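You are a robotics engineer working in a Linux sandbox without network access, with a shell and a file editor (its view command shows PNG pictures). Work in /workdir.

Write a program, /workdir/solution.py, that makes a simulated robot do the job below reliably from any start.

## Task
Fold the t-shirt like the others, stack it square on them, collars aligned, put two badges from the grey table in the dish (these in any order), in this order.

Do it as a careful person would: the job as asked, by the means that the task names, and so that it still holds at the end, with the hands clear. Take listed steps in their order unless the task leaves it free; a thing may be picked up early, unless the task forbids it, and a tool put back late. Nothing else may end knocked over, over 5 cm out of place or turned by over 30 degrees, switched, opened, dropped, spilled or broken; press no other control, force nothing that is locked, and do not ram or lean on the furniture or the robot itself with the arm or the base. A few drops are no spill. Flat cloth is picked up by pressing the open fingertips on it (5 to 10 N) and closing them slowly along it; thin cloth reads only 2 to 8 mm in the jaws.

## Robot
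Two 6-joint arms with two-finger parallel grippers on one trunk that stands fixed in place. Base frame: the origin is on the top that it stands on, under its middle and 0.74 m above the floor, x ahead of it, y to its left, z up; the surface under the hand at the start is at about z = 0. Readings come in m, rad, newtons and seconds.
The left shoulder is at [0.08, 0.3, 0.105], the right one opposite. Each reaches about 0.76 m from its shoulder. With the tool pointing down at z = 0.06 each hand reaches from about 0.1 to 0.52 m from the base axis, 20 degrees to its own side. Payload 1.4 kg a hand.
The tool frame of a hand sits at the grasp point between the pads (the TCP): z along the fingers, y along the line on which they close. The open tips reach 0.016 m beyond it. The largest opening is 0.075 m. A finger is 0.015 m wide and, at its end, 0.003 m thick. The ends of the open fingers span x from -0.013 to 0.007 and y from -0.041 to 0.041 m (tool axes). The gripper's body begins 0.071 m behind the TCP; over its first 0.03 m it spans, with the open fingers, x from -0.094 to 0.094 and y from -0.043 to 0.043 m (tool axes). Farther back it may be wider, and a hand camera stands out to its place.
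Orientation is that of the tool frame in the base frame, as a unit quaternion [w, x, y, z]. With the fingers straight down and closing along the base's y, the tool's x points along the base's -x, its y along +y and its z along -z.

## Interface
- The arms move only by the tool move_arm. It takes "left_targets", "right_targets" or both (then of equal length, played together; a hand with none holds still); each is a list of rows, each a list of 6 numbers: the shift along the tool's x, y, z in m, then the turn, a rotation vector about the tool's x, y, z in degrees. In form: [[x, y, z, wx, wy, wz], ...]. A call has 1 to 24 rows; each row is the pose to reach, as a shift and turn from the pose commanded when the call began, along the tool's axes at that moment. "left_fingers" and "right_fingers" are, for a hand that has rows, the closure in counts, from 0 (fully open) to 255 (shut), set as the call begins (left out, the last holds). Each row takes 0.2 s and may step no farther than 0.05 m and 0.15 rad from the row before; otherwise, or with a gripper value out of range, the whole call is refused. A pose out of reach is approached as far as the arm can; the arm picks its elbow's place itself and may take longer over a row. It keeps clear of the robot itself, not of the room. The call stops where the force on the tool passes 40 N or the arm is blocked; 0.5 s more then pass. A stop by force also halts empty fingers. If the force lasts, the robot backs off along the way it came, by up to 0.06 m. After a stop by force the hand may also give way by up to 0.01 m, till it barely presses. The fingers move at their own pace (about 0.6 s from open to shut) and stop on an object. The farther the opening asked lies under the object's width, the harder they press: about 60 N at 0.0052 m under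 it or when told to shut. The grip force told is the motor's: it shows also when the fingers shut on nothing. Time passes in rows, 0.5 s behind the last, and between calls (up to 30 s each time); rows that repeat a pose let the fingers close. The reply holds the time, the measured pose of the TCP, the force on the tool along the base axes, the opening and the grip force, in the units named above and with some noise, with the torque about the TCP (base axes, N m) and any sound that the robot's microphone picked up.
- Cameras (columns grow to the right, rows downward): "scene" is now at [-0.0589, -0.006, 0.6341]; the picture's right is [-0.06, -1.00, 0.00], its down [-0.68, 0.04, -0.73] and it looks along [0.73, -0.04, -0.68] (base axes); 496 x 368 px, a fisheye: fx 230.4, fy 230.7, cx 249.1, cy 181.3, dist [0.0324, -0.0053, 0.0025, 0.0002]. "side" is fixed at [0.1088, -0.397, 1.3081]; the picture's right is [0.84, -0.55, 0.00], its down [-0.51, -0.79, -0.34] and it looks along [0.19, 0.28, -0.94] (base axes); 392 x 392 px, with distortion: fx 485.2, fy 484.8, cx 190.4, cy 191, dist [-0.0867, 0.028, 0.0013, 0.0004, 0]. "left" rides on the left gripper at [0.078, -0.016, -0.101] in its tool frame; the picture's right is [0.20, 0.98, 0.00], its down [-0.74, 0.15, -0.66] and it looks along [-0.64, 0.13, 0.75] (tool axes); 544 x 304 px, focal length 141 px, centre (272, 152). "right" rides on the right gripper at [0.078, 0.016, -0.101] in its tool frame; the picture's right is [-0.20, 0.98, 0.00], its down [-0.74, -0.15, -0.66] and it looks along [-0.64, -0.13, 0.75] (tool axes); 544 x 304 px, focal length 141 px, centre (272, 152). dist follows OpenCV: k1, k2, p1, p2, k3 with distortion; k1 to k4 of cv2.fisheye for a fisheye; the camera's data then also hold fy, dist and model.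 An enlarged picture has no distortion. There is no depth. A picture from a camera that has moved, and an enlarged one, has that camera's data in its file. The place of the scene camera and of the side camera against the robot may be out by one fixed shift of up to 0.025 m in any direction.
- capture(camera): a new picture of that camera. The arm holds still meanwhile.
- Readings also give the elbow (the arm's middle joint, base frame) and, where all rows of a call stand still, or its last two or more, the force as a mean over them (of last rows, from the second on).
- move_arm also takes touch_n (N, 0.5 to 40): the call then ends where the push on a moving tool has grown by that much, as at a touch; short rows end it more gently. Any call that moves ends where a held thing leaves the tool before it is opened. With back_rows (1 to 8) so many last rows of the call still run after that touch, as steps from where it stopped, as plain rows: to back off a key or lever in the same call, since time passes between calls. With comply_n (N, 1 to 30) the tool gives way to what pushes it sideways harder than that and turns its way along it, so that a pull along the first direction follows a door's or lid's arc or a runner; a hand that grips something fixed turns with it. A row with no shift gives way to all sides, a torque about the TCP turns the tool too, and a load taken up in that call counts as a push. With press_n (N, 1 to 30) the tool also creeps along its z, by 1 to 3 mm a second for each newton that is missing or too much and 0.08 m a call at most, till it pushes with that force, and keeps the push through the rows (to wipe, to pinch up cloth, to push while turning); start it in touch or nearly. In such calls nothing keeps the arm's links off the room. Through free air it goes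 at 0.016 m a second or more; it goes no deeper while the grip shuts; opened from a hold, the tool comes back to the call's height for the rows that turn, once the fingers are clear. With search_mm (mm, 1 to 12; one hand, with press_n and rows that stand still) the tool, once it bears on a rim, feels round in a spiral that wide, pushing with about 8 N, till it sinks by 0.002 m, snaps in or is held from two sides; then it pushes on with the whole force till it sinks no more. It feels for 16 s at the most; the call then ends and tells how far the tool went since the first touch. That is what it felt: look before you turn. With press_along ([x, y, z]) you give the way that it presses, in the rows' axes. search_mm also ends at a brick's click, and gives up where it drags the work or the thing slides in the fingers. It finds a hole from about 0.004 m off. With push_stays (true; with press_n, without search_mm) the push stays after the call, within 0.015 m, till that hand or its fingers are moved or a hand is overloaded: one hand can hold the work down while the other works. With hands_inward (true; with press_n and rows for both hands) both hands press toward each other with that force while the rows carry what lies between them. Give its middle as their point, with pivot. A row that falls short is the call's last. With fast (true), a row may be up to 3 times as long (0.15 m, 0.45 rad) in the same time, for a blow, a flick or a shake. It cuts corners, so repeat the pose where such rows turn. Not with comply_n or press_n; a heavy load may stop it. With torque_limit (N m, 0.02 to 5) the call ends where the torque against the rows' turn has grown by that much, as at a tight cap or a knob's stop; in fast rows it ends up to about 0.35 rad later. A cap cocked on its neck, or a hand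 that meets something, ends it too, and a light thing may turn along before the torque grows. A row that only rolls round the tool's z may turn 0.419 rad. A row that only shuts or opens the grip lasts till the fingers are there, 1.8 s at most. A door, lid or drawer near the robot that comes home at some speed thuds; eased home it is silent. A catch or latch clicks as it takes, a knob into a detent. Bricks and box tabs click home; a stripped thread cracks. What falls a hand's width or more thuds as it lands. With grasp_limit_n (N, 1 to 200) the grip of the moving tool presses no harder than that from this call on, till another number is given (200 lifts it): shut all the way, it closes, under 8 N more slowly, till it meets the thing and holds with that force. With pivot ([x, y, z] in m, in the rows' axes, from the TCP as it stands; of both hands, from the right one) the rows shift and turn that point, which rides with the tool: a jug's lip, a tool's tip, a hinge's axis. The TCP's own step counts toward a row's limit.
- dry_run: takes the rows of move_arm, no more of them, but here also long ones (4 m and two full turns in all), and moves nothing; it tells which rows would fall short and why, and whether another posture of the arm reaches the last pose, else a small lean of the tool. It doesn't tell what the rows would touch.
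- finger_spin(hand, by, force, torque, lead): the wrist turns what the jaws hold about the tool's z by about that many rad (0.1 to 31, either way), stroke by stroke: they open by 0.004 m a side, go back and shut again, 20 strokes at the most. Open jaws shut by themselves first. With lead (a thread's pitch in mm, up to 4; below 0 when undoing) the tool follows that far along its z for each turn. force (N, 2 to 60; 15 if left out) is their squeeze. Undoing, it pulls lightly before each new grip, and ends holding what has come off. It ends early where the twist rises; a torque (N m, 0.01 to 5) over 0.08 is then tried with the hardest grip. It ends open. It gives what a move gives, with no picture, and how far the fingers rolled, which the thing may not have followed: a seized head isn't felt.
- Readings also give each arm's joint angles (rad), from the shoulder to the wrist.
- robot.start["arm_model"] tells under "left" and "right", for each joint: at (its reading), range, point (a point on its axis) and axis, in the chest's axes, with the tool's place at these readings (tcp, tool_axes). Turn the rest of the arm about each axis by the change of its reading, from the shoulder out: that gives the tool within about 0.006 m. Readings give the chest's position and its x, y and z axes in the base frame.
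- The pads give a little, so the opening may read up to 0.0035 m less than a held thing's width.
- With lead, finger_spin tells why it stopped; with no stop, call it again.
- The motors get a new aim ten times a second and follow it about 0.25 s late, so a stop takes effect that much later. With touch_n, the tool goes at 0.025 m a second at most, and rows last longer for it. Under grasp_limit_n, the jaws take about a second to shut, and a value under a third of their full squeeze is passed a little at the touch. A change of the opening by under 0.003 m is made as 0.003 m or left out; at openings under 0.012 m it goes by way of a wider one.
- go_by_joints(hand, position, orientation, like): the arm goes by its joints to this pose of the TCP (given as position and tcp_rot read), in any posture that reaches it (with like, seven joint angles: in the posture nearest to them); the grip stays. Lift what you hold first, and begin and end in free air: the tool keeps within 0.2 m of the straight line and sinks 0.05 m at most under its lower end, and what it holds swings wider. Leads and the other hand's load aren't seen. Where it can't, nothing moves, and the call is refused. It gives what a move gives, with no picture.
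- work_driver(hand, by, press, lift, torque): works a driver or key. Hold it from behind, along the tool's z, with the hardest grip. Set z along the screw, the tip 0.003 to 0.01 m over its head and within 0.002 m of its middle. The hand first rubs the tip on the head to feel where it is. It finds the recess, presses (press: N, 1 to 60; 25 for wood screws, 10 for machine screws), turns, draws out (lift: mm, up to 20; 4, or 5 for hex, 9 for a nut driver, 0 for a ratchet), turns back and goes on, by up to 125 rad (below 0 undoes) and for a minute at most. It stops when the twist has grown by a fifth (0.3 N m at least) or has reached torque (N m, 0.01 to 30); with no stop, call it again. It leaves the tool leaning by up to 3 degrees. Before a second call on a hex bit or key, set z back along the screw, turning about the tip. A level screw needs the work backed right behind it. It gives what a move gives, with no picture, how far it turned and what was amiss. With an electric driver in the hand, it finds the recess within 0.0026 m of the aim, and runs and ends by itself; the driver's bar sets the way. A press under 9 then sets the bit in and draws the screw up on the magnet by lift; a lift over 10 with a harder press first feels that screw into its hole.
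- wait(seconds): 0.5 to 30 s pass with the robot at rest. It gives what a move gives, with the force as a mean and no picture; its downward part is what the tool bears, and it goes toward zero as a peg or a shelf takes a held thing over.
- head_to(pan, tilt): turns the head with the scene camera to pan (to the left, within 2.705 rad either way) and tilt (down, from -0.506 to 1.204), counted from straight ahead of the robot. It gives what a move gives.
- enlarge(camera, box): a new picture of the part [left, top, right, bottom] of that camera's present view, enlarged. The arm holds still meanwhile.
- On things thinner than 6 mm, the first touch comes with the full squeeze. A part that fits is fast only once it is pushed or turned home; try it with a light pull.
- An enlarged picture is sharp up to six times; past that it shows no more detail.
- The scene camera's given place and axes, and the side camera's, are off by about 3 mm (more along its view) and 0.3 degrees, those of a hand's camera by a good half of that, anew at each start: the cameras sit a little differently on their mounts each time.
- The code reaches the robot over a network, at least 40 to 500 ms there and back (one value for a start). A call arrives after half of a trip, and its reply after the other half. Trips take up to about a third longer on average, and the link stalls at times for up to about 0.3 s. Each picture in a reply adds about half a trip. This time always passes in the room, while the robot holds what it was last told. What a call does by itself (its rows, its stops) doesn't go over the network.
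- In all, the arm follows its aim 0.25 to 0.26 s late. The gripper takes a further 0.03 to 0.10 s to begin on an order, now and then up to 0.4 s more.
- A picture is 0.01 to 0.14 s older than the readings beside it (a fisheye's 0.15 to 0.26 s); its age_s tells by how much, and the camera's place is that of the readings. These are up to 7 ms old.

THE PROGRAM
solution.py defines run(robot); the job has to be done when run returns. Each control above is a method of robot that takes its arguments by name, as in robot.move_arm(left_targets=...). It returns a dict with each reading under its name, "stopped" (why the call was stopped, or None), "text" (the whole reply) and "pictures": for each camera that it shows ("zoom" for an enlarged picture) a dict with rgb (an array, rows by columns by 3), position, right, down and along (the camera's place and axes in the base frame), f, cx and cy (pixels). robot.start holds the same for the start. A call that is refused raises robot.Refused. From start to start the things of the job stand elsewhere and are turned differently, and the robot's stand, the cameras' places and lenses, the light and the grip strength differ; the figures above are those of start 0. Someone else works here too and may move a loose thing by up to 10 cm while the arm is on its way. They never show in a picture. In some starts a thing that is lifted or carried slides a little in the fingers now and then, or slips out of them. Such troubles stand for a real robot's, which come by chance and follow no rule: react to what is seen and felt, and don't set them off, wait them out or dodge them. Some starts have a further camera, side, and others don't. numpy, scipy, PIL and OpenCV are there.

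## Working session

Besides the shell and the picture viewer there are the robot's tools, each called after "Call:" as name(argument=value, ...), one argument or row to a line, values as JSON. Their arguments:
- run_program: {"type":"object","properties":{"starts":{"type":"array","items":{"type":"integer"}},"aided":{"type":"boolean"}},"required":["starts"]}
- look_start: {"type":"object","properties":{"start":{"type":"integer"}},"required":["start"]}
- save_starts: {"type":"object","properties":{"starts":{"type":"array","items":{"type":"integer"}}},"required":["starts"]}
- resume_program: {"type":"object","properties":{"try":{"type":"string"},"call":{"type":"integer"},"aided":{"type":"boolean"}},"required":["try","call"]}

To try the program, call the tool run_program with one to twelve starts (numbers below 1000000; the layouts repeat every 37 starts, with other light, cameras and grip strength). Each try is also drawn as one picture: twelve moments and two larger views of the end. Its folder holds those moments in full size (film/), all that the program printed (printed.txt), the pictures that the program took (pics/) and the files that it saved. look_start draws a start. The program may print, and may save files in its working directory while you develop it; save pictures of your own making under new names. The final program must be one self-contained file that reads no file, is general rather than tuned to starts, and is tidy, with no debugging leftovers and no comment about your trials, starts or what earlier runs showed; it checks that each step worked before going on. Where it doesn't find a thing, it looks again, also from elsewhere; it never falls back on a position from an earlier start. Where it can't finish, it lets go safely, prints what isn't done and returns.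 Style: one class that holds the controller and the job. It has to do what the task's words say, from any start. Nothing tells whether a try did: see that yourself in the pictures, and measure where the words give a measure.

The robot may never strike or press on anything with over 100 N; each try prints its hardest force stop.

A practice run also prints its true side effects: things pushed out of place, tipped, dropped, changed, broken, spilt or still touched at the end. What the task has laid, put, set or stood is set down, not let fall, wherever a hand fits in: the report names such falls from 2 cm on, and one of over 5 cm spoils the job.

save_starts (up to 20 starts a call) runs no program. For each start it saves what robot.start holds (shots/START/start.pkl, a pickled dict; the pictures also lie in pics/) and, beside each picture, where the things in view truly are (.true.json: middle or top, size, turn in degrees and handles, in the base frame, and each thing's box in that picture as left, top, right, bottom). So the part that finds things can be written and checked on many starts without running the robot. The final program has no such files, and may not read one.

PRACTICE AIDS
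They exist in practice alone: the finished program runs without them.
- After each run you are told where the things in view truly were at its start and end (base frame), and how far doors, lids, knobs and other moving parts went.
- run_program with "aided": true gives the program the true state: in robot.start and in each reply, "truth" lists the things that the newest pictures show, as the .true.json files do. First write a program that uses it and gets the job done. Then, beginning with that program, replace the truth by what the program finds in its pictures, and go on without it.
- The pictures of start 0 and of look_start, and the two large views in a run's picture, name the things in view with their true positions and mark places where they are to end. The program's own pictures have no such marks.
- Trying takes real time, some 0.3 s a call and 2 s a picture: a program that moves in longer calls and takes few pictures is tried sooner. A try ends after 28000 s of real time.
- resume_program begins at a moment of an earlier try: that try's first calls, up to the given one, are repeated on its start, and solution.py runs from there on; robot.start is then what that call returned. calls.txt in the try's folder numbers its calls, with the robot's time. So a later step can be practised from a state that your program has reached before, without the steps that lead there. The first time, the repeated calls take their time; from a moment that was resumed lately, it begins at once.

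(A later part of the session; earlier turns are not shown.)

Call:
run_program(
  starts=[22,26,34,25,27,29,1,4,8,10,12,14],
  aided=true,
)

```text
start 22: the program ran to its end; ended at 691 s after 386 calls; force stops 0; side effects: none; picture: runs/063_start22/film.png
truly, at the start (base frame, m): yellow t-shirt middle [0.265, 0.252, 0.022], its own corners (two of the hem, then the upper outer ends) [[0.319, 0.267, 0.003], [0.26, 0.247, 0.002], [0.242, 0.319, 0.001], [0.29, 0.132, 0.002]], the middle of its top edge [0.214, 0.225, 0.002], 22% lying open; badge middle [0.395, -0.319, 0.008], turned 12.0 degrees; badge dish top [0.232, 0.015, 0.004], turned -76.0 degrees; badge middle [0.222, -0.165, 0.008], turned 137.0 degrees; dish middle [0.232, 0.015, 0.015], turned -76.0 degrees; folded yellow t-shirt middle [0.228, 0.61, 0.052], turned 63.0 degrees; folded yellow t-shirt middle [0.223, 0.604, 0.031], turned 64.0 degrees; folded yellow t-shirt middle [0.231, 0.607, 0.01], turned 61.0 degrees
truly, at the end (base frame, m): yellow t-shirt middle [0.23, 0.598, 0.076], its own corners (two of the hem, then the upper outer ends) [[0.126, 0.595, 0.071], [0.223, 0.616, 0.074], [0.227, 0.647, 0.074], [0.153, 0.565, 0.071]], the middle of its top edge [0.129, 0.649, 0.064], 29% lying open; badge middle [0.231, 0.04, 0.012], turned -166.0 degrees; badge dish top [0.237, 0.017, 0.004], turned -75.0 degrees; badge middle [0.247, -0.009, 0.012], turned 15.0 degrees; folded yellow t-shirt middle [0.218, 0.6, 0.052], turned 62.0 degrees; folded yellow t-shirt middle [0.22, 0.595, 0.031], turned 63.0 degrees; dish middle [0.237, 0.017, 0.015], turned -75.0 degrees; folded yellow t-shirt middle [0.222, 0.594, 0.01], turned 63.0 degrees

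start 26: the program ran to its end; ended at 1135 s after 719 calls; force stops 0; side effects: badge dish was pushed out of place; picture: runs/063_start26/film.png
truly, at the start (base frame, m): yellow t-shirt middle [0.23, -0.252, 0.022], its own corners (two of the hem, then the upper outer ends) [[0.184, -0.284, 0.003], [0.233, -0.245, 0.002], [0.273, -0.307, 0.001], [0.166, -0.147, 0.002]], the middle of its top edge [0.268, -0.209, 0.002], 22% lying open; badge middle [0.155, 0.149, 0.008], turned -168.0 degrees; badge dish top [0.481, 0.26, 0.004], turned 132.0 degrees; badge middle [0.153, 0.057, 0.008], turned -4.0 degrees; dish middle [0.481, 0.26, 0.015], turned 132.0 degrees; folded yellow t-shirt middle [0.258, -0.571, 0.052], turned -78.0 degrees; folded yellow t-shirt middle [0.263, -0.561, 0.031], turned -77.0 degrees; folded yellow t-shirt middle [0.26, -0.567, 0.01], turned -79.0 degrees
truly, at the end (base frame, m): yellow t-shirt middle [0.297, -0.012, 0.015], its own corners (two of the hem, then the upper outer ends) [[0.407, -0.1, 0.002], [0.389, 0.041, 0.002], [0.08, 0.121, 0.005], [0.386, -0.144, 0.002]], the middle of its top edge [0.281, 0.029, 0.003], 31% lying open; badge middle [0.564, 0.243, 0.012], turned -136.0 degrees; badge dish top [0.547, 0.264, 0.004], turned 132.0 degrees; badge middle [0.527, 0.283, 0.012], turned 40.0 degrees; dish middle [0.547, 0.264, 0.015], turned 132.0 degrees; folded yellow t-shirt middle [0.251, -0.579, 0.052], turned -73.0 degrees; folded yellow t-shirt middle [0.257, -0.58, 0.031], turned -72.0 degrees; folded yellow t-shirt middle [0.257, -0.581, 0.01], turned -71.0 degrees
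fold_and_stack: forced
fold_and_stack: the shirt could not be laid flat
Not done: the shirt is not folded and stacked.

start 34: the program ran to its end; ended at 645 s after 456 calls; force stops 0; side effects: none; picture: runs/063_start34/film.png
truly, at the start (base frame, m): yellow t-shirt middle [0.311, -0.186, 0.022], its own corners (two of the hem, then the upper outer ends) [[0.364, -0.17, 0.003], [0.306, -0.191, 0.002], [0.287, -0.12, 0.001], [0.338, -0.306, 0.002]], the middle of its top edge [0.26, -0.214, 0.002], 22% lying open; badge middle [0.397, -0.503, 0.008], turned 148.0 degrees; badge dish top [0.072, -0.529, 0.004], turned 22.0 degrees; badge middle [0.393, -0.348, 0.008], turned 13.0 degrees; dish middle [0.072, -0.529, 0.015], turned 22.0 degrees; folded yellow t-shirt middle [0.264, 0.234, 0.052], turned 90.0 degrees; folded yellow t-shirt middle [0.256, 0.229, 0.031], turned 91.0 degrees; folded yellow t-shirt middle [0.264, 0.237, 0.01], turned 89.0 degrees; fire extinguisher middle [0.801, 0.359, 0.07], turned 0.0 degrees
truly, at the end (base frame, m): yellow t-shirt middle [0.285, -0.052, 0.029], its own corners (two of the hem, then the upper outer ends) [[0.31, -0.088, 0.015], [0.311, 0.027, 0.001], [0.281, 0.044, 0.004], [0.29, -0.114, 0.014]], the middle of its top edge [0.296, -0.093, 0.004], 18% lying open; badge middle [0.096, -0.521, 0.012], turned 114.0 degrees; badge dish top [0.072, -0.529, 0.004], turned 22.0 degrees; badge middle [0.046, -0.545, 0.012], turned -65.0 degrees; folded yellow t-shirt middle [0.283, 0.241, 0.052], turned 97.0 degrees; folded yellow t-shirt middle [0.279, 0.235, 0.031], turned 97.0 degrees; folded yellow t-shirt middle [0.28, 0.235, 0.01], turned 97.0 degrees; dish middle [0.072, -0.529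, 0.015], turned 22.0 degrees
fold_and_stack: the shirt is not folded neatly
stack: the arm would come too near the wall
stack: the shirt is not folded neatly
fold_and_stack: the shirt is not folded neatly
Not done: the shirt is not folded and stacked.

start 25: the program ran to its end; ended at 907 s after 464 calls; force stops 0; side effects: none; picture: runs/063_start25/film.png
truly, at the start (base frame, m): yellow t-shirt middle [0.214, -0.187, 0.022], its own corners (two of the hem, then the upper outer ends) [[0.158, -0.194, 0.003], [0.219, -0.183, 0.002], [0.226, -0.256, 0.001], [0.206, -0.064, 0.002]], the middle of its top edge [0.268, -0.168, 0.002], 22% lying open; badge middle [0.338, 0.254, 0.008], turned -133.0 degrees; badge dish top [0.53, 0.221, 0.004], turned 99.0 degrees; badge middle [0.114, 0.078, 0.008], turned 153.0 degrees; folded yellow t-shirt middle [0.274, -0.363, 0.052], turned -78.0 degrees; folded yellow t-shirt middle [0.279, -0.352, 0.031], turned -77.0 degrees; folded yellow t-shirt middle [0.276, -0.359, 0.01], turned -80.0 degrees; dish middle [0.53, 0.221, 0.015], turned 99.0 degrees
truly, at the end (base frame, m): yellow t-shirt middle [0.278, -0.375, 0.076], its own corners (two of the hem, then the upper outer ends) [[0.339, -0.323, 0.079], [0.323, -0.4, 0.077], [0.348, -0.394, 0.073], [0.267, -0.279, 0.077]], the middle of its top edge [0.392, -0.364, 0.064], 31% lying open; badge middle [0.527, 0.249, 0.012], turned -174.0 degrees; badge dish top [0.531, 0.225, 0.004], turned 98.0 degrees; badge middle [0.537, 0.197, 0.012], turned -170.0 degrees; folded yellow t-shirt middle [0.286, -0.367, 0.052], turned -84.0 degrees; folded yellow t-shirt middle [0.292, -0.365, 0.031], turned -86.0 degrees; folded yellow t-shirt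 middle [0.292, -0.365, 0.01], turned -86.0 degrees; dish middle [0.531, 0.225, 0.015], turned 98.0 degrees

start 27: the program ran to its end; ended at 777 s after 486 calls; force stops 0; side effects: none; picture: runs/063_start27/film.png
truly, at the start (base frame, m): yellow t-shirt middle [0.38, -0.082, 0.022], its own corners (two of the hem, then the upper outer ends) [[0.435, -0.073, 0.003], [0.375, -0.086, 0.002], [0.366, -0.013, 0.001], [0.391, -0.204, 0.001]], the middle of its top edge [0.326, -0.103, 0.002], 22% lying open; badge middle [0.471, -0.35, 0.008], turned 2.0 degrees; badge dish top [0.086, -0.507, 0.004], turned -146.0 degrees; badge middle [0.49, -0.513, 0.008], turned 94.0 degrees; dish middle [0.086, -0.507, 0.015], turned -146.0 degrees; folded yellow t-shirt middle [0.277, 0.16, 0.052], turned 122.0 degrees; folded yellow t-shirt middle [0.276, 0.157, 0.031], turned 124.0 degrees; folded yellow t-shirt middle [0.277, 0.165, 0.01], turned 121.0 degrees
truly, at the end (base frame, m): yellow t-shirt middle [0.236, -0.082, 0.021], its own corners (two of the hem, then the upper outer ends) [[0.291, -0.115, 0.002], [0.41, -0.14, 0.008], [0.144, 0.092, 0.019], [0.252, -0.047, 0.019]], the middle of its top edge [0.285, -0.035, 0.003], 28% lying open; badge middle [0.107, -0.491, 0.012], turned 123.0 degrees; badge dish top [0.086, -0.507, 0.004], turned -146.0 degrees; badge middle [0.064, -0.52, 0.012], turned -57.0 degrees; folded yellow t-shirt middle [0.278, 0.15, 0.052], turned 116.0 degrees; folded yellow t-shirt middle [0.275, 0.155, 0.031], turned 115.0 degrees; folded yellow t-shirt middle [0.275, 0.155, 0.01], turned 115.0 degrees; dish middle [0.086, -0.507, 0.015], turned -146.0 degrees
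fold_and_stack: forced
fold_and_stack: the shirt could not be laid flat
Not done: the shirt is not folded and stacked.

start 29: the program ran to its end; ended at 670 s after 474 calls; force stops 0; side effects: none; picture: runs/063_start29/film.png
truly, at the start (base frame, m): yellow t-shirt middle [0.389, 0.013, 0.022], its own corners (two of the hem, then the upper outer ends) [[0.439, 0.038, 0.003], [0.385, 0.007, 0.002], [0.355, 0.074, 0.001], [0.436, -0.101, 0.002]], the middle of its top edge [0.344, -0.023, 0.002], 22% lying open; badge middle [0.455, -0.296, 0.008], turned -87.0 degrees; badge dish top [0.196, -0.462, 0.004], turned 126.0 degrees; badge middle [0.375, -0.188, 0.008], turned -173.0 degrees; folded yellow t-shirt middle [0.28, 0.27, 0.052], turned 61.0 degrees; folded yellow t-shirt middle [0.276, 0.264, 0.031], turned 62.0 degrees; folded yellow t-shirt middle [0.284, 0.267, 0.01], turned 60.0 degrees; dish middle [0.196, -0.462, 0.015], turned 126.0 degrees
truly, at the end (base frame, m): yellow t-shirt middle [0.24, -0.091, 0.019], its own corners (two of the hem, then the upper outer ends) [[0.228, 0.04, 0.002], [0.141, 0.119, 0.018], [0.33, -0.075, 0.001], [0.235, -0.2, 0.008]], the middle of its top edge [0.256, -0.143, 0.011], 32% lying open; badge middle [0.177, -0.442, 0.012], turned 39.0 degrees; badge dish top [0.196, -0.462, 0.004], turned 126.0 degrees; badge middle [0.208, -0.482, 0.012], turned -147.0 degrees; folded yellow t-shirt middle [0.298, 0.273, 0.052], turned 58.0 degrees; folded yellow t-shirt middle [0.299, 0.27, 0.031], turned 59.0 degrees; folded yellow t-shirt middle [0.301, 0.269, 0.01], turned 58.0 degrees; dish middle [0.196, -0.462, 0.015], turned 126.0 degrees
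fold_and_stack: forced
fold_and_stack: the shirt could not be laid flat
Not done: the shirt is not folded and stacked.

start 1: the program ran to its end; ended at 697 s after 390 calls; force stops 0; side effects: none; picture: runs/063_start1/film.png
truly, at the start (base frame, m): yellow t-shirt middle [0.327, 0.207, 0.022], its own corners (two of the hem, then the upper outer ends) [[0.366, 0.247, 0.003], [0.325, 0.2, 0.002], [0.274, 0.253, 0.001], [0.409, 0.115, 0.001]], the middle of its top edge [0.296, 0.158, 0.002], 21% lying open; badge middle [0.219, -0.21, 0.008], turned 29.0 degrees; badge dish top [0.24, -0.051, 0.004], turned -53.0 degrees; badge middle [0.348, -0.262, 0.008], turned 105.0 degrees; dish middle [0.24, -0.051, 0.015], turned -53.0 degrees; folded yellow t-shirt middle [0.286, 0.646, 0.052], turned 63.0 degrees; folded yellow t-shirt middle [0.281, 0.64, 0.031], turned 64.0 degrees; folded yellow t-shirt middle [0.289, 0.643, 0.01], turned 62.0 degrees
truly, at the end (base frame, m): yellow t-shirt middle [0.297, 0.621, 0.078], its own corners (two of the hem, then the upper outer ends) [[0.197, 0.628, 0.067], [0.284, 0.705, 0.071], [0.281, 0.689, 0.086], [0.266, 0.679, 0.092]], the middle of its top edge [0.198, 0.663, 0.066], 28% lying open; badge middle [0.261, -0.064, 0.012], turned -147.0 degrees; badge dish top [0.246, -0.047, 0.004], turned -55.0 degrees; badge middle [0.233, -0.024, 0.012], turned 34.0 degrees; dish middle [0.246, -0.047, 0.015], turned -55.0 degrees; folded yellow t-shirt middle [0.287, 0.615, 0.052], turned 59.0 degrees; folded yellow t-shirt middle [0.284, 0.613, 0.031], turned 60.0 degrees; folded yellow t-shirt middle [0.284, 0.613, 0.01], turned 60.0 degrees

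start 4: the program ran to its end; ended at 209 s after 203 calls; force stops 0; side effects: none; picture: runs/063_start4/film.png
truly, at the start (base frame, m): yellow t-shirt middle [0.37, 0.205, 0.022], its own corners (two of the hem, then the upper outer ends) [[0.417, 0.235, 0.003], [0.367, 0.199, 0.002], [0.329, 0.262, 0.001], [0.428, 0.097, 0.002]], the middle of its top edge [0.329, 0.164, 0.002], 22% lying open; badge middle [0.48, -0.273, 0.008], turned -92.0 degrees; badge dish top [0.318, -0.099, 0.004], turned -15.0 degrees; badge middle [0.515, -0.119, 0.008], turned -73.0 degrees; folded yellow t-shirt middle [0.366, 0.505, 0.052], turned 120.0 degrees; folded yellow t-shirt middle [0.364, 0.503, 0.031], turned 121.0 degrees; dish middle [0.318, -0.099, 0.015], turned -15.0 degrees; folded yellow t-shirt middle [0.366, 0.511, 0.01], turned 118.0 degrees
truly, at the end (base frame, m): yellow t-shirt middle [0.37, 0.205, 0.022], its own corners (two of the hem, then the upper outer ends) [[0.417, 0.235, 0.003], [0.367, 0.199, 0.002], [0.329, 0.262, 0.001], [0.428, 0.097, 0.002]], the middle of its top edge [0.329, 0.164, 0.002], 22% lying open; badge middle [0.295, -0.097, 0.012], turned 75.0 degrees; badge dish top [0.322, -0.103, 0.004], turned -15.0 degrees; badge middle [0.34, -0.109, 0.012], turned -104.0 degrees; folded yellow t-shirt middle [0.366, 0.505, 0.052], turned 120.0 degrees; folded yellow t-shirt middle [0.364, 0.503, 0.031], turned 121.0 degrees; dish middle [0.322, -0.103, 0.015], turned -15.0 degrees; folded yellow t-shirt middle [0.366, 0.511, 0.01], turned 118.0 degrees
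clear_table: the hand cannot reach the thing and its place
clear_table: the hand cannot reach the thing and its place
clear_table: the hand cannot reach the thing and its place
fold_and_stack: the hand cannot reach the thing and its place
clear_table: the hand cannot reach the thing and its place
clear_table: the hand cannot reach the thing and its place
clear_table: the hand cannot reach the thing and its place
fold_and_stack: the hand cannot reach the thing and its place
Not done: the shirt is not folded and stacked.

start 8: the program ran to its end; ended at 448 s after 308 calls; force stops 0; side effects: none; picture: runs/063_start8/film.png
truly, at the start (base frame, m): yellow t-shirt middle [0.32, 0.222, 0.022], its own corners (two of the hem, then the upper outer ends) [[0.362, 0.259, 0.003], [0.317, 0.216, 0.002], [0.271, 0.273, 0.001], [0.393, 0.124, 0.001]], the middle of its top edge [0.285, 0.176, 0.002], 22% lying open; badge middle [0.502, -0.307, 0.008], turned 70.0 degrees; badge dish top [0.258, -0.238, 0.004], turned -45.0 degrees; badge middle [0.451, 0.037, 0.008], turned 4.0 degrees; dish middle [0.258, -0.238, 0.015], turned -45.0 degrees; folded yellow t-shirt middle [0.368, 0.592, 0.031], turned 108.0 degrees; folded yellow t-shirt middle [0.373, 0.599, 0.052], turned 107.0 degrees; folded yellow t-shirt middle [0.371, 0.597, 0.01], turned 105.0 degrees
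truly, at the end (base frame, m): yellow t-shirt middle [0.387, 0.58, 0.077], its own corners (two of the hem, then the upper outer ends) [[0.325, 0.539, 0.069], [0.314, 0.601, 0.081], [0.341, 0.598, 0.08], [0.358, 0.513, 0.08]], the middle of its top edge [0.281, 0.549, 0.064], 29% lying open; badge middle [0.274, -0.256, 0.012], turned 46.0 degrees; badge dish top [0.256, -0.239, 0.004], turned -45.0 degrees; badge middle [0.233, -0.222, 0.012], turned 44.0 degrees; dish middle [0.256, -0.239, 0.015], turned -45.0 degrees; folded yellow t-shirt middle [0.381, 0.579, 0.052], turned 102.0 degrees; folded yellow t-shirt middle [0.37, 0.572, 0.031], turned 101.0 degrees; folded yellow t-shirt middle [0.373, 0.573, 0.01], turned 101.0 degrees

start 10: the program ran to its end; ended at 681 s after 427 calls; force stops 0; side effects: none; picture: runs/063_start10/film.png
truly, at the start (base frame, m): yellow t-shirt middle [0.312, 0.162, 0.022], its own corners (two of the hem, then the upper outer ends) [[0.365, 0.178, 0.003], [0.307, 0.157, 0.002], [0.288, 0.228, 0.001], [0.339, 0.042, 0.001]], the middle of its top edge [0.261, 0.134, 0.002], 22% lying open; badge middle [0.229, -0.097, 0.008], turned 83.0 degrees; badge dish top [0.419, -0.101, 0.004], turned -177.0 degrees; badge middle [0.396, -0.242, 0.008], turned 30.0 degrees; dish middle [0.419, -0.101, 0.015], turned -177.0 degrees; folded yellow t-shirt middle [0.338, 0.585, 0.052], turned 109.0 degrees; folded yellow t-shirt middle [0.334, 0.58, 0.031], turned 111.0 degrees; folded yellow t-shirt middle [0.337, 0.586, 0.01], turned 108.0 degrees
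truly, at the end (base frame, m): yellow t-shirt middle [0.344, 0.575, 0.077], its own corners (two of the hem, then the upper outer ends) [[0.261, 0.508, 0.072], [0.297, 0.574, 0.067], [0.274, 0.602, 0.077], [0.352, 0.484, 0.085]], the middle of its top edge [0.236, 0.546, 0.065], 29% lying open; badge middle [0.397, -0.108, 0.012], turned 95.0 degrees; badge dish top [0.422, -0.105, 0.004], turned -177.0 degrees; badge middle [0.448, -0.107, 0.012], turned 94.0 degrees; dish middle [0.422, -0.105, 0.015], turned -177.0 degrees; folded yellow t-shirt middle [0.34, 0.572, 0.052], turned 105.0 degrees; folded yellow t-shirt middle [0.332, 0.566, 0.031], turned 104.0 degrees; folded yellow t-shirt middle [0.334, 0.566, 0.01], turned 104.0 degrees

start 12: the program ran to its end; ended at 637 s after 393 calls; force stops 1, the hardest at 40 N; side effects: none; picture: runs/063_start12/film.png
truly, at the start (base frame, m): yellow t-shirt middle [0.301, -0.118, 0.022], its own corners (two of the hem, then the upper outer ends) [[0.356, -0.109, 0.003], [0.296, -0.122, 0.002], [0.286, -0.049, 0.001], [0.312, -0.24, 0.002]], the middle of its top edge [0.247, -0.139, 0.002], 22% lying open; badge middle [0.528, -0.241, 0.008], turned 14.0 degrees; badge dish top [0.079, -0.559, 0.004], turned 53.0 degrees; badge middle [0.442, -0.646, 0.008], turned 17.0 degrees; folded yellow t-shirt middle [0.309, 0.256, 0.052], turned 106.0 degrees; folded yellow t-shirt middle [0.304, 0.249, 0.031], turned 107.0 degrees; folded yellow t-shirt middle [0.307, 0.254, 0.01], turned 104.0 degrees; dish middle [0.079, -0.559, 0.015], turned 53.0 degrees
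truly, at the end (base frame, m): yellow t-shirt middle [0.25, -0.084, 0.017], its own corners (two of the hem, then the upper outer ends) [[0.384, -0.037, 0.002], [0.155, 0.101, 0.002], [0.303, 0.01, 0.008], [0.227, -0.214, 0.019]], the middle of its top edge [0.303, -0.124, 0.01], 33% lying open; badge middle [0.1, -0.549, 0.012], turned -36.0 degrees; badge dish top [0.079, -0.559, 0.004], turned 53.0 degrees; badge middle [0.057, -0.574, 0.012], turned 147.0 degrees; folded yellow t-shirt middle [0.301, 0.242, 0.052], turned 105.0 degrees; folded yellow t-shirt middle [0.293, 0.238, 0.031], turned 105.0 degrees; folded yellow t-shirt middle [0.293, 0.238, 0.01], turned 104.0 degrees
fold_and_stack: forced
fold_and_stack: the shirt could not be laid flat
Not done: the shirt is not folded and stacked.

start 14: the program ran to its end; ended at 713 s after 422 calls; force stops 0; side effects: none; picture: runs/063_start14/film.png
truly, at the start (base frame, m): yellow t-shirt middle [0.376, 0.214, 0.022], its own corners (two of the hem, then the upper outer ends) [[0.431, 0.223, 0.003], [0.371, 0.21, 0.002], [0.361, 0.283, 0.001], [0.387, 0.092, 0.002]], the middle of its top edge [0.322, 0.193, 0.002], 22% lying open; badge middle [0.491, -0.153, 0.008], turned -107.0 degrees; badge dish top [0.398, -0.025, 0.004], turned -80.0 degrees; badge middle [0.111, -0.119, 0.008], turned 52.0 degrees; folded yellow t-shirt middle [0.261, 0.529, 0.052], turned 98.0 degrees; folded yellow t-shirt middle [0.254, 0.518, 0.031], turned 99.0 degrees; folded yellow t-shirt middle [0.259, 0.525, 0.01], turned 96.0 degrees; dish middle [0.398, -0.025, 0.015], turned -80.0 degrees
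truly, at the end (base frame, m): yellow t-shirt middle [0.281, 0.53, 0.076], its own corners (two of the hem, then the upper outer ends) [[0.188, 0.485, 0.081], [0.233, 0.538, 0.067], [0.221, 0.563, 0.073], [0.276, 0.519, 0.071]], the middle of its top edge [0.164, 0.501, 0.07], 28% lying open; badge middle [0.403, -0.041, 0.012], turned -167.0 degrees; badge dish top [0.394, -0.021, 0.004], turned -79.0 degrees; badge middle [0.392, 0.004, 0.012], turned 17.0 degrees; folded yellow t-shirt middle [0.279, 0.532, 0.052], turned 94.0 degrees; folded yellow t-shirt middle [0.273, 0.524, 0.031], turned 96.0 degrees; folded yellow t-shirt middle [0.276, 0.524, 0.01], turned 95.0 degrees; dish middle [0.394, -0.021, 0.015], turned -79.0 degrees
```

```bash
cd /workdir; for s in 22 26 34 25 27 29 1 4 8 10 12 14; do echo "== $s"; grep -E "FORCED|unstacked|stacked|FAIL|package|stop" runs/063_start$s/log.txt | cut -c1-230; done
```

```text
== 22
[  406| 1792|246] package [0.324, 0.083, 0.05] 0.221 0.189 fill 0.944 bulge 0.016 letters 0.11 -0.002 0.007 0.003 0.003 [[0.3, 0.05, 0.01], [0.32, 0.08, 0.01], [0.31, 0.12, 0.01], [0.32, 0.02, 0.02], [0.22, 0.07, 0.0]] 246
[  493| 1939|283] package [0.324, 0.081, 0.07] 0.222 0.19 fill 0.942 bulge 0.015 letters 0.11 -0.001 -0.01 0.003 0.003 [[0.3, 0.05, 0.01], [0.32, 0.08, 0.01], [0.31, 0.12, 0.01], [0.32, 0.02, 0.02], [0.22, 0.07, 0.0]] 283
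[  529| 2275|303] stacked 0.0 [0.001, 0.01, 0.08] [0.399, 0.315, -0.136] [(0.392, 0.32, -0.12), (0.397, 0.315, -0.12)] [[0.31, 0.28, 0.07], [0.4, 0.33, 0.07], [0.39, 0.36, 0.07], [0.35, 0.26, 0.07], [0.3, 0.33, 0.06]] [[0.409, 0.3
== 26
[  584| 2983|405] package [0.399, 0.018, -0.1] 0.221 0.189 fill 0.936 bulge 0.007 letters 0.128 0.004 -0.112 0.002 0.003 [[0.36, 0.07, 0.02], [0.38, 0.03, 0.0], [0.38, -0.01, 0.01], [0.4, 0.04, 0.02], [0.28, 0.03, 0.01]] 405
[  697| 3124|460] package [0.399, 0.018, -0.1] 0.221 0.189 fill 0.936 bulge 0.007 letters 0.128 0.003 -0.122 0.002 0.003 [[0.36, 0.07, 0.02], [0.38, 0.03, 0.0], [0.38, -0.01, 0.01], [0.4, 0.04, 0.02], [0.28, 0.03, 0.01]] 460
[  733| 3300|478] stacked 0.0 [-0.003, 0.007, 0.055] [0.389, 0.262, 0.002] [(0.383, 0.257, 0.07), (0.379, 0.259, 0.03), (0.384, 0.261, 0.02)] [[0.32, 0.32, 0.08], [0.32, 0.25, 0.07], [0.32, 0.2, 0.07], [0.38, 0.29, 0.08], [0.28, 0
[  733| 3300|478] FORCED
[  733| 3300|478] FAIL fold_and_stack forced
[  762| 3418|498] unstacked [(0.383, 0.257, 0.07), (0.379, 0.259, 0.03), (0.384, 0.261, 0.02)] [[0.4, 0.16, 0.02], [0.33, 0.15, 0.0], [0.21, 0.08, 0.0], [0.29, 0.08, 0.04], [0.26, 0.17, 0.02]]
[  873| 3930|560] FAIL fold_and_stack the shirt could not be laid flat
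[ 1067| 4413|664] stop r p[0.442, -0.229, 0.039] f[-4.8, 0.7, -1.5] gap0.0023
[ 1070| 4422|665] stop r p[0.445, -0.225, 0.035] f[-4.5, 0.4, 0.4] gap0.0023
== 34
[  268| 1214|203] package [0.364, -0.046, -0.03] 0.225 0.209 fill 0.929 bulge 0.007 letters 0.121 0.005 0.071 0.003 0.003 [[0.34, -0.05, 0.01], [0.35, -0.02, 0.0], [0.38, -0.02, 0.01], [0.38, -0.04, 0.01], [0.25, -0.03, 0.0]] 203
[  268| 1214|203] FAIL fold_and_stack the shirt is not folded neatly
[  440| 2085|323] package [0.381, -0.04, -0.11] 0.235 0.189 fill 0.926 bulge 0.01 letters 0.124 0.013 -0.12 0.003 0.003 [[0.37, -0.04, 0.01], [0.35, -0.04, 0.01], [0.37, -0.01, 0.01], [0.37, -0.08, 0.01], [0.27, -0.02, 0.0]] 323
[  525| 2238|368] package [0.38, -0.04, -0.1] 0.233 0.19 fill 0.926 bulge 0.01 letters 0.123 0.013 -0.123 0.003 0.003 [[0.37, -0.04, 0.01], [0.35, -0.04, 0.01], [0.37, -0.01, 0.01], [0.37, -0.08, 0.01], [0.27, -0.02, 0.0]] 368
[  542| 2356|378] FAIL stack the arm would come too near the wall
[  557| 2460|386] package [0.288, -0.052, -0.06] 0.148 0.219 fill 0.839 bulge 0.005 letters 0.05 -0.001 -0.023 0.003 0.001 [[0.31, -0.09, 0.02], [0.31, 0.03, 0.0], [0.28, 0.04, 0.0], [0.29, -0.11, 0.01], [0.3, -0.09, 0.0]] 386
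[  557| 2460|386] FAIL stack the shirt is not folded neatly
[  562| 2465|391] FAIL fold_and_stack the shirt is not folded neatly
[  621| 2560|435] stop r p[0.36, -0.409, 0.059] f[1.6, -0.8, -0.4] gap0.0000
[  621| 2560|435] the arm stopped: stopped in row 5 (right hand): the held thing left the tool; the commanded pose is now the measured one
== 25
[  543| 2372|296] package [0.363, -0.05, -0.11] 0.225 0.199 fill 0.968 bulge 0.004 letters 0.116 -0.009 0.056 0.003 0.003 [[0.34, -0.02, 0.02], [0.36, -0.08, 0.0], [0.35, -0.06, 0.0], [0.39, 0.04, 0.03], [0.26, -0.04, 0.0]] 296
[  666| 2542|346] package [0.363, -0.05, -0.11] 0.225 0.199 fill 0.968 bulge 0.004 letters 0.116 -0.009 0.059 0.003 0.003 [[0.34, -0.02, 0.02], [0.36, -0.08, 0.0], [0.35, -0.06, 0.0], [0.39, 0.04, 0.03], [0.26, -0.04, 0.0]] 346
[  706| 2764|364] stacked 0.0 [-0.008, 0.0, -0.068] [0.411, 0.23, -0.192] [(0.404, 0.235, -0.17), (0.404, 0.235, -0.17), (0.41, 0.229, -0.17)] [[0.36, 0.28, 0.08], [0.37, 0.2, 0.08], [0.35, 0.2, 0.07], [0.43, 0.32, 0.08], [0.31, 0
== 27
[  423| 1912|277] package [0.398, -0.083, -0.08] 0.229 0.187 fill 0.961 bulge 0.012 letters 0.121 0.006 0.04 0.003 0.003 [[0.42, -0.07, 0.01], [0.39, -0.08, 0.01], [0.39, -0.06, 0.01], [0.4, -0.05, 0.03], [0.29, -0.07, 0.0]] 277
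[  477| 2008|304] package [0.397, -0.083, -0.07] 0.229 0.188 fill 0.961 bulge 0.013 letters 0.121 0.006 0.023 0.003 0.003 [[0.42, -0.07, 0.01], [0.39, -0.08, 0.01], [0.39, -0.06, 0.01], [0.4, -0.05, 0.03], [0.29, -0.07, 0.0]] 304
[  507| 2260|322] stacked 0.0 [-0.008, -0.007, -0.038] [0.396, 0.246, 0.059] [(0.384, 0.245, 0.03), (0.385, 0.244, 0.03), (0.395, 0.245, 0.03)] [[0.32, 0.18, 0.07], [0.36, 0.26, 0.07], [0.37, 0.27, 0.07], [0.36, 0.25, 0.07], [0.29
[  507| 2260|322] FORCED
[  507| 2260|322] FAIL fold_and_stack forced
[  539| 2515|342] unstacked [(0.384, 0.245, 0.03), (0.385, 0.244, 0.03), (0.395, 0.245, 0.03)] [[0.36, 0.02, 0.0], [0.44, 0.06, 0.0], [0.26, 0.02, 0.0], [0.27, 0.01, 0.04], [0.22, 0.05, 0.03]]
[  642| 2921|399] FAIL fold_and_stack the shirt could not be laid flat
== 29
[  327| 1690|244] package [0.373, -0.032, 0.1] 0.228 0.192 fill 0.96 bulge 0.011 letters 0.124 0.009 0.037 0.002 0.003 [[0.34, -0.09, 0.01], [0.38, 0.0, 0.01], [0.37, -0.02, 0.01], [0.4, -0.11, 0.02], [0.27, -0.04, 0.0]] 244
[  384| 1794|275] package [0.373, -0.031, 0.09] 0.228 0.192 fill 0.961 bulge 0.01 letters 0.123 0.009 0.045 0.002 0.003 [[0.34, -0.09, 0.01], [0.38, 0.0, 0.01], [0.37, -0.02, 0.01], [0.4, -0.11, 0.02], [0.27, -0.04, 0.0]] 275
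[  411| 2043|293] stacked 0.0 [0.004, 0.01, -0.165] [0.393, 0.242, -0.066] [(0.386, 0.247, -0.09), (0.385, 0.247, -0.09), (0.392, 0.243, -0.07)] [[0.34, 0.2, 0.07], [0.4, 0.28, 0.07], [0.38, 0.26, 0.07], [0.39, 0.15, 0.08], [0.29,
[  411| 2043|293] FORCED
[  411| 2043|293] FAIL fold_and_stack forced
[  439| 2323|313] unstacked [(0.386, 0.247, -0.09), (0.385, 0.247, -0.09), (0.392, 0.243, -0.07)] [[0.39, 0.08, 0.0], [0.43, 0.11, 0.0], [0.26, 0.01, 0.0], [0.26, -0.08, 0.0], [0.22, 0.03, 0.03]]
[  532| 2794|370] FAIL fold_and_stack the shirt could not be laid flat
[  627| 2933|440] stop r p[0.432, -0.357, 0.031] f[-6.1, 0.4, -0.5] gap0.0750
[  630| 2935|441] stop r p[0.434, -0.356, 0.032] f[-4.3, -0.2, 0.3] gap0.0750
[  631| 2936|442] stop r p[0.433, -0.355, 0.031] f[-5.0, 0.3, -0.4] gap0.0750
== 1
[  411| 1757|249] package [0.321, 0.077, 0.06] 0.214 0.178 fill 0.978 bulge 0.003 letters 0.122 -0.007 0.081 0.003 0.003 [[0.29, 0.06, 0.01], [0.31, 0.1, 0.02], [0.29, 0.12, 0.02], [0.31, 0.14, 0.03], [0.22, 0.06, 0.0]] 249
[  501| 1903|287] package [0.321, 0.077, 0.06] 0.214 0.178 fill 0.978 bulge 0.003 letters 0.122 -0.006 0.062 0.003 0.003 [[0.29, 0.06, 0.01], [0.31, 0.1, 0.02], [0.29, 0.12, 0.02], [0.31, 0.14, 0.03], [0.22, 0.06, 0.0]] 287
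[  537| 2207|307] stacked 0.0 [0.0, 0.008, 0.027] [0.399, 0.324, -0.027] [(0.397, 0.322, -0.02)] [[0.32, 0.29, 0.07], [0.35, 0.4, 0.07], [0.36, 0.38, 0.09], [0.35, 0.37, 0.09], [0.3, 0.32, 0.07]] [[0.406, 0.332, 0.078]]
== 4
[   94|  100| 88] FAIL clear_table the hand cannot reach the thing and its place
[  101|  108| 97] FAIL clear_table the hand cannot reach the thing and its place
[  108|  116|106] FAIL clear_table the hand cannot reach the thing and its place
[  112|  120|111] FAIL fold_and_stack the hand cannot reach the thing and its place
[  126|  141|125] FAIL clear_table the hand cannot reach the thing and its place
[  133|  151|134] FAIL clear_table the hand cannot reach the thing and its place
[  140|  161|143] FAIL clear_table the hand cannot reach the thing and its place
[  145|  166|148] FAIL fold_and_stack the hand cannot reach the thing and its place
== 8
[  250|  961|194] package [0.42, -0.007, -0.02] 0.227 0.186 fill 0.961 bulge 0.004 letters 0.122 0.001 -0.056 0.003 0.003 [[0.4, -0.02, 0.02], [0.39, 0.01, 0.01], [0.41, 0.02, 0.01], [0.41, -0.09, 0.02], [0.31, 0.0, 0.0]] 194
[  309| 1065|219] package [0.42, -0.007, -0.02] 0.227 0.186 fill 0.961 bulge 0.004 letters 0.122 0.001 -0.052 0.003 0.003 [[0.4, -0.02, 0.02], [0.39, 0.01, 0.01], [0.41, 0.02, 0.01], [0.41, -0.09, 0.02], [0.31, 0.0, 0.0]] 219
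[  340| 1309|237] stacked 0.0 [-0.002, -0.004, 0.081] [0.401, 0.266, -0.14] [(0.394, 0.275, -0.17), (0.391, 0.276, -0.17), (0.399, 0.265, -0.16)] [[0.33, 0.24, 0.07], [0.34, 0.31, 0.08], [0.37, 0.3, 0.08], [0.35, 0.21, 0.08], [0.3
== 10
[  452| 2582|306] package [0.36, -0.003, 0.03] 0.224 0.184 fill 0.969 bulge 0.007 letters 0.12 -0.002 -0.009 0.003 0.003 [[0.36, -0.0, 0.01], [0.37, -0.0, 0.01], [0.33, 0.02, 0.01], [0.4, -0.09, 0.03], [0.25, -0.0, 0.0]] 306
[  526| 2719|339] package [0.36, -0.003, 0.03] 0.225 0.185 fill 0.968 bulge 0.007 letters 0.12 -0.002 -0.008 0.003 0.003 [[0.36, -0.0, 0.01], [0.37, -0.0, 0.01], [0.33, 0.02, 0.01], [0.4, -0.09, 0.03], [0.25, -0.0, 0.0]] 339
[  563| 2940|357] stacked 0.0 [-0.007, 0.01, -0.088] [0.403, 0.243, -0.04] [(0.399, 0.245, -0.09), (0.396, 0.245, -0.07), (0.404, 0.241, -0.07)] [[0.31, 0.2, 0.07], [0.36, 0.26, 0.07], [0.35, 0.29, 0.08], [0.39, 0.15, 0.08], [0.3,
== 12
[  324| 1510|210] package [0.4, -0.039, 0.0] 0.224 0.198 fill 0.927 bulge 0.014 letters 0.117 0.018 -0.03 0.002 0.004 [[0.39, -0.02, 0.01], [0.39, 0.0, 0.01], [0.39, 0.0, 0.01], [0.41, -0.05, 0.02], [0.3, -0.02, 0.0]] 210
[  393| 1612|245] package [0.4, -0.039, 0.0] 0.224 0.198 fill 0.927 bulge 0.016 letters 0.117 0.017 -0.019 0.002 0.003 [[0.39, -0.02, 0.01], [0.39, 0.0, 0.01], [0.39, 0.0, 0.01], [0.41, -0.05, 0.02], [0.3, -0.02, 0.0]] 245
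[  423| 1827|263] stacked 2.92 [-0.01, 0.001, -0.159] [0.383, 0.23, 0.164] [(0.373, 0.228, 0.14), (0.373, 0.226, 0.14), (0.384, 0.23, 0.16)] [[0.35, 0.23, 0.08], [0.34, 0.27, 0.07], [0.33, 0.26, 0.07], [0.36, 0.19, 0.08], [0.26, 0
[  423| 1827|263] FORCED
[  423| 1827|263] FAIL fold_and_stack forced
[  451| 1998|283] unstacked [(0.373, 0.228, 0.14), (0.373, 0.226, 0.14), (0.384, 0.23, 0.16)] [[0.4, 0.06, 0.0], [0.4, 0.11, 0.0], [0.23, 0.03, 0.0], [0.24, -0.06, 0.0], [0.22, 0.02, 0.02]]
[  537| 2549|332] FAIL fold_and_stack the shirt could not be laid flat
== 14
[  469| 2274|298] package [0.371, 0.005, 0.03] 0.209 0.182 fill 0.934 bulge 0.007 letters 0.114 -0.005 -0.023 0.003 0.002 [[0.34, 0.01, 0.01], [0.36, 0.01, 0.0], [0.34, 0.03, 0.01], [0.38, -0.01, 0.01], [0.26, -0.0, 0.02]] 298
[  532| 2393|323] package [0.371, 0.005, 0.03] 0.209 0.182 fill 0.934 bulge 0.007 letters 0.115 -0.005 -0.028 0.003 0.003 [[0.34, 0.01, 0.01], [0.36, 0.01, 0.0], [0.34, 0.03, 0.01], [0.38, -0.01, 0.01], [0.26, -0.0, 0.02]] 323
[  563| 2611|341] stacked 0.0 [-0.004, -0.007, 0.063] [0.401, 0.245, 0.069] [(0.396, 0.243, 0.07), (0.392, 0.24, 0.1), (0.4, 0.247, 0.07)] [[0.31, 0.2, 0.08], [0.35, 0.25, 0.07], [0.34, 0.28, 0.07], [0.4, 0.23, 0.07], [0.28, 0.22,
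```

```bash
cd /workdir; cat src/d_things.py
```

```text
    # ---------------------------------------------------------------- the dish and the badges

    def look_at_things(self):
        """Poses of the dish and of the badges on the table, and where a badge shows in the dish, or None."""
        badges, blue, inside = [], *np.zeros((2, *GRID.shape[:2]), bool)
        region = rectangle([0.29, self.table_right / 2 + 0.11], 0, 0.66, 0.26 - self.table_right)
        for right in (ASIDE, FRONT, ACROSS, BEHIND):
            self.park(FRONT, right)
            picture = self.keep('things', self.close_up(region))
            masks, camera = colours(picture, level(0)), picture["position"]
            blue |= masks["blue"]
            dish = self.find_dish(blue, camera)
            if dish is None:
                continue
            self.dish_yaw = dish[2] = self.dish_yaw + wrap(2 * (dish[2] - self.dish_yaw)) / 2
            within = box_shadow(camera, dish, DISH, -0.004)
            if np.any(masks["red"] & within):
                inside |= self.look_at_red(dish) & within
            for speck in blobs(morph(masks["red"] & self.on_top(camera, BADGE[2]) & ~within, cv2.MORPH_CLOSE, 0.012)):
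                spot = GRID[speck].mean(0)
                if area(speck) > 0.0001 and all(distance(spot, badge) > 0.035 for badge in badges):
                    parts = blobs(self.look_at_red(spot) & ~within & morph(speck, cv2.MORPH_DILATE, 0.03))
                    badges += [pose for pose in (fit_badge(GRID[part], camera) for part in parts[:1])
                               if pose is not None and pose[0] < self.table_far and pose[1] > self.table_right]
            marked = area(inside) / (BADGE[0] * BADGE[1])
            placed = int(marked > 0.3) + int(marked > 1.45)
            self.note('things', dish, [b.round(3).tolist() for b in badges], marked, self.things())
            if len(badges) + placed >= 2:
                return dish, badges, GRID[inside].mean(0) if placed else None
        raise RuntimeError("the dish and the two badges were not all found")

    def look_at_red(self, spot):
        """Map mask of the badges round a spot, from a close picture."""
        picture = self.keep('red', self.close_up(rectangle(spot, 0, 0.2, 0.2)))
        return ndimage.binary_fill_holes(morph(colours(picture, level(0))["red"], cv2.MORPH_CLOSE, 0.006))

    def offset_by_hand(self, thing, size):
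        """How far from a pose the right hand's camera shows the dish or a badge; None if it is no longer there."""
        self.settle(["right"])
        picture = self.keep('hand', self.hand_view("right"), thing=thing, size=size)
        mask, camera = colours(picture, level(0))["blue" if size == DISH else "red"], picture["position"]
        mask = morph(mask, cv2.MORPH_OPEN, 0.002)
        if area(mask & box_shadow(camera, thing, size)) < 0.1 * size[0] * size[1]:
            return None
        near = box_shadow(camera, thing, size, 0.035)
        parts = [part for part in blobs(mask) if area(part & near) > 0.7 * area(part) > 0.0001]
        if parts:
            shape = filled(GRID[np.any(parts, axis=0) if size == DISH else parts[0]])
            pose, quality = fit_box(shape, camera, size, [thing, np.r_[GRID[shape].mean(0), thing[2]]])
            self.note('by hand', relative(thing, pose), quality)
            if quality > 0.65 and abs(wrap(2 * (pose[2] - thing[2]))) < 0.7:
                return at_height(pose - thing, 0)
        return np.zeros(3)

    def plan_carry(self, thing, goals, holds, others):
        """The right hand's poses to take a thing and to set it down at one of the goals, and its opening.

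        A hold is (x, y, closing direction, opening, cost) in the thing's own frame. The fingers keep off the
        other things' (pose, size).
        """
        choices = []
        for goal, (*hold, opening, cost) in itertools.product(goals, holds):
            grips = [compose(place, np.array(hold)) for place in (thing, goal)]
            fingers = on_table(grips[0], [[opening / 2 + 0.004, 0], [-opening / 2 - 0.004, 0]])
            room = min([box_distance(pose, size, fingers).min() for pose, size in others], default=1.0)
            for turn, tilt in itertools.product((0, np.pi), np.arange(-5, 6) * 0.125):
                poses = [(at_height(grip, TIPS), about(Z, grip[2] + turn - np.pi / 2) @ about(Y, tilt) @ DOWN)
                         for grip in grips]
                (first, first_margin), (last, last_margin) = (self.joints("right", *pose) for pose in poses)
                raised = min(self.joints("right", point + 0.04 * Z, rotation)[1] for point, rotation in poses)
                twist = wrap(goal[2] - thing[2]) - (last[0] - first[0]) - (first[5] - last[5])
                if (min(first_margin, last_margin, raised) > 0.08 and abs(twist) < 2
                        and all(self.off_base("right", *pose) for pose in poses)):
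                    strain = abs(tilt) + 0.05 * (abs(first[5]) + abs(last[5]))
                    choices.append((cost + strain + 100 * max(0.018 - room, 0), *poses, opening))
        for _, take, put, opening in sorted(choices, key=lambda choice: choice[0])[:12]:
            if self.feasible({"right": self.route("right", take) + self.low_way(take, put, 0.04) + [put]}):
                return take, put, opening
        raise RuntimeError("the hand cannot reach the thing and its place")

    def low_way(self, take, put, lift):
        """Poses round the right arm's base that keep a carried thing level, a little above the table."""
        ends = [np.r_[distance(point, self.base("right")), self.azimuth("right", point), point[2] + lift]
                for point, _ in (take, put)]
        rolls = [self.joints("right", *pose)[0] @ [1, 0, 0, 0, 0, -1] for pose in (take, put)]
        turn = Rotation.from_matrix(put[1] @ take[1].T).as_rotvec()[2]
        turn += 2 * np.pi * np.round((rolls[1] - rolls[0] - turn) / (2 * np.pi))
        return [(self.polar("right", *ends[0] + (ends[1] - ends[0]) * share), about(Z, turn * share) @ take[1])
                for share in np.linspace(0, 1, 5)]

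    def carry(self, thing, size, take, put, opening, dish=None):
        """Take the dish or a badge and set it down, in the dish if that is given; whether all went well."""
        least, most, rise, lift, play = (0.0003, 0.015, 0.006, 0.028, 0.025) if size == DISH else (0.025, 0.066, -0.003, 0.04, 0.01)
        self.travel({"right": self.shifted("right", 0.05 * Z, take)}, opening=opening, height=0.1)
        offset = self.offset_by_hand(thing, size)
        if size == DISH and offset is not None and self.dish_home is None:
            self.dish_home = thing + offset
        done = offset is not None and self.lower("right", self.shifted("right", offset + rise * Z, take))
        if done:
            self.stay(["right"], 1, opening=0.0)
            self.note('took', self.info('right'))
            done = least < self.gap("right") < most
        if done:
            rise = self.position("right")[2] - TIPS
            way = self.low_way(take, put, rise + lift)
            try:
                self.move({"right": way}, speed=0.15)
                offset = np.zeros(3) if dish is None else self.offset_by_hand(dish, DISH)
                done = offset is not None and self.lower("right", self.shifted("right", offset + (rise + 0.006 * (dish is not None)) * Z, put))
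                if not done:
                    self.move({"right": way[::-1]}, speed=0.15)
            except RuntimeError as error:
                self.note(error)
                done = False
            if not done and self.gap("right") > least:
                self.lower("right", self.shifted("right", (TIPS + rise - self.position("right")[2]) * Z))
            self.note('put', done, self.info('right'))
        self.stay(["right"], 1, opening=min(self.gap("right") + play, FULL_OPENING))
        self.move({"right": [self.shifted("right", 0.07 * Z)]}, speed=0.15)
        return done

    def carry_dish(self, dish, goal, badges):
        holds = [(*(DISH[side % 2] / 2 - 0.005) * heading(side * np.pi / 2)[:2], side * np.pi / 2, 0.04, 0.15 * (1 - side % 2))
                 for side in range(4)]
        if self.carry(dish, DISH, *self.plan_carry(dish, [goal], holds, [(badge, BADGE) for badge in badges])):
            self.dish_yaw = goal[2]

    def carry_badge(self, badge, goals, dish, badges, into=None):
        holds = [(0, 0, np.pi / 2, FULL_OPENING, 0.0), (0, 0, 0.0, FULL_OPENING, 0.6)]
        holds += [(along, 0, np.pi / 2, 0.054, 0.2 + 10 * abs(along)) for along in (0, 0.012, -0.012)]
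        others = [(dish, DISH)] + [(other, BADGE) for other in badges if other is not badge]
        self.carry(badge, BADGE, *self.plan_carry(badge, goals, holds, others), into)

    def set_aside(self, badge, dish, badges, berth):
        """Move a badge to a free place, off the dish's berth too; False if it lies at the best one already."""
        others = [(other, 0.065) for other in badges if other is not badge]
        spot = self.free_place(badge, BADGE, others + [(dish, 0.09), (berth, 0.09)])
        if distance(spot, badge) < 0.025:
            return False
        self.carry_badge(badge, [np.r_[spot, yaw] for yaw in (0, np.pi)], dish, badges)
        return True

    def free_place(self, thing, size, others):
        """The nearest spot beside the work area where a thing is clear of the others' (place, radius)."""
        spots = GRID[::3, ::3].reshape(-1, 2)
        x, y = spots.T
        radius = np.linalg.norm(spots - self.base("right")[:2], axis=1)
        free = (radius > 0.21) & (radius < 0.45) & (x > 0.0) & (x < self.table_far - 0.05)
        free &= y > self.table_right + 0.035 + 0.05 * size[0]
        for place, reach in others:
            free &= np.linalg.norm(spots - place[:2], axis=1) > reach + size[0] / 2
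        intrusion = np.maximum(y + size[0] / 2 + 0.01 - (self.middle - WORK_WIDTH / 2), 0)
        return spots[np.argmin(np.where(free, np.linalg.norm(spots - thing[:2], axis=1) + 10 * intrusion, np.inf))]

    def in_the_way(self, thing, size):
        corners = rectangle(thing, thing[2], *size[:2])
        return corners[:, 1].max() > self.middle - WORK_WIDTH / 2 + 0.02 and corners[:, 0].max() > 0.11

    def clear_table(self):
        """Set the dish and the badges aside where they are in the shirt's way."""
        for _ in range(9):
            dish, badges, _ = self.look_at_things()
            berth = self.free_place(np.array([0.2, dish[1]]), DISH, [])
            crowded = self.in_the_way(dish, DISH) and distance(dish, berth) > 0.03
            movers = [badge for badge in badges
                      if (distance(badge, berth) < 0.11 if crowded else self.in_the_way(badge, BADGE))]
            if not any(self.set_aside(badge, dish, badges, berth if crowded else dish) for badge in movers):
                if not crowded:
                    return
                self.carry_dish(dish, np.r_[berth, dish[2] - wrap(4 * dish[2]) / 4], badges)
        raise RuntimeError("the table could not be cleared")

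    def return_dish(self):
        """Put the dish back where it stood."""
        for _ in range(6):
            dish, badges, _ = self.look_at_things()
            home = self.dish_home
            if home is None or distance(dish, home) < 0.02 and abs(wrap(dish[2] - home[2])) < 0.2:
                self.dish_home = None
                return
            if not any(self.set_aside(badge, dish, badges, home) for badge in badges if distance(badge, home) < 0.1):
                self.carry_dish(dish, home, badges)
        raise RuntimeError("the dish did not get back to its place")

    def put_badges(self):
        """Set the badges in the dish, side by side."""
        for _ in range(8):
            dish, badges, taken = self.look_at_things()
            if not badges:
                return
            spot = on_table(dish, [-0.026 if taken is not None and in_frame(dish, taken)[0] > 0 else 0.026, 0])
            goals = [np.r_[spot, dish[2] + yaw] for yaw in (np.pi / 2, -np.pi / 2)]
            self.carry_badge(badges[0], goals, dish, badges, into=dish)
        raise RuntimeError("the badges did not get into the dish")
```

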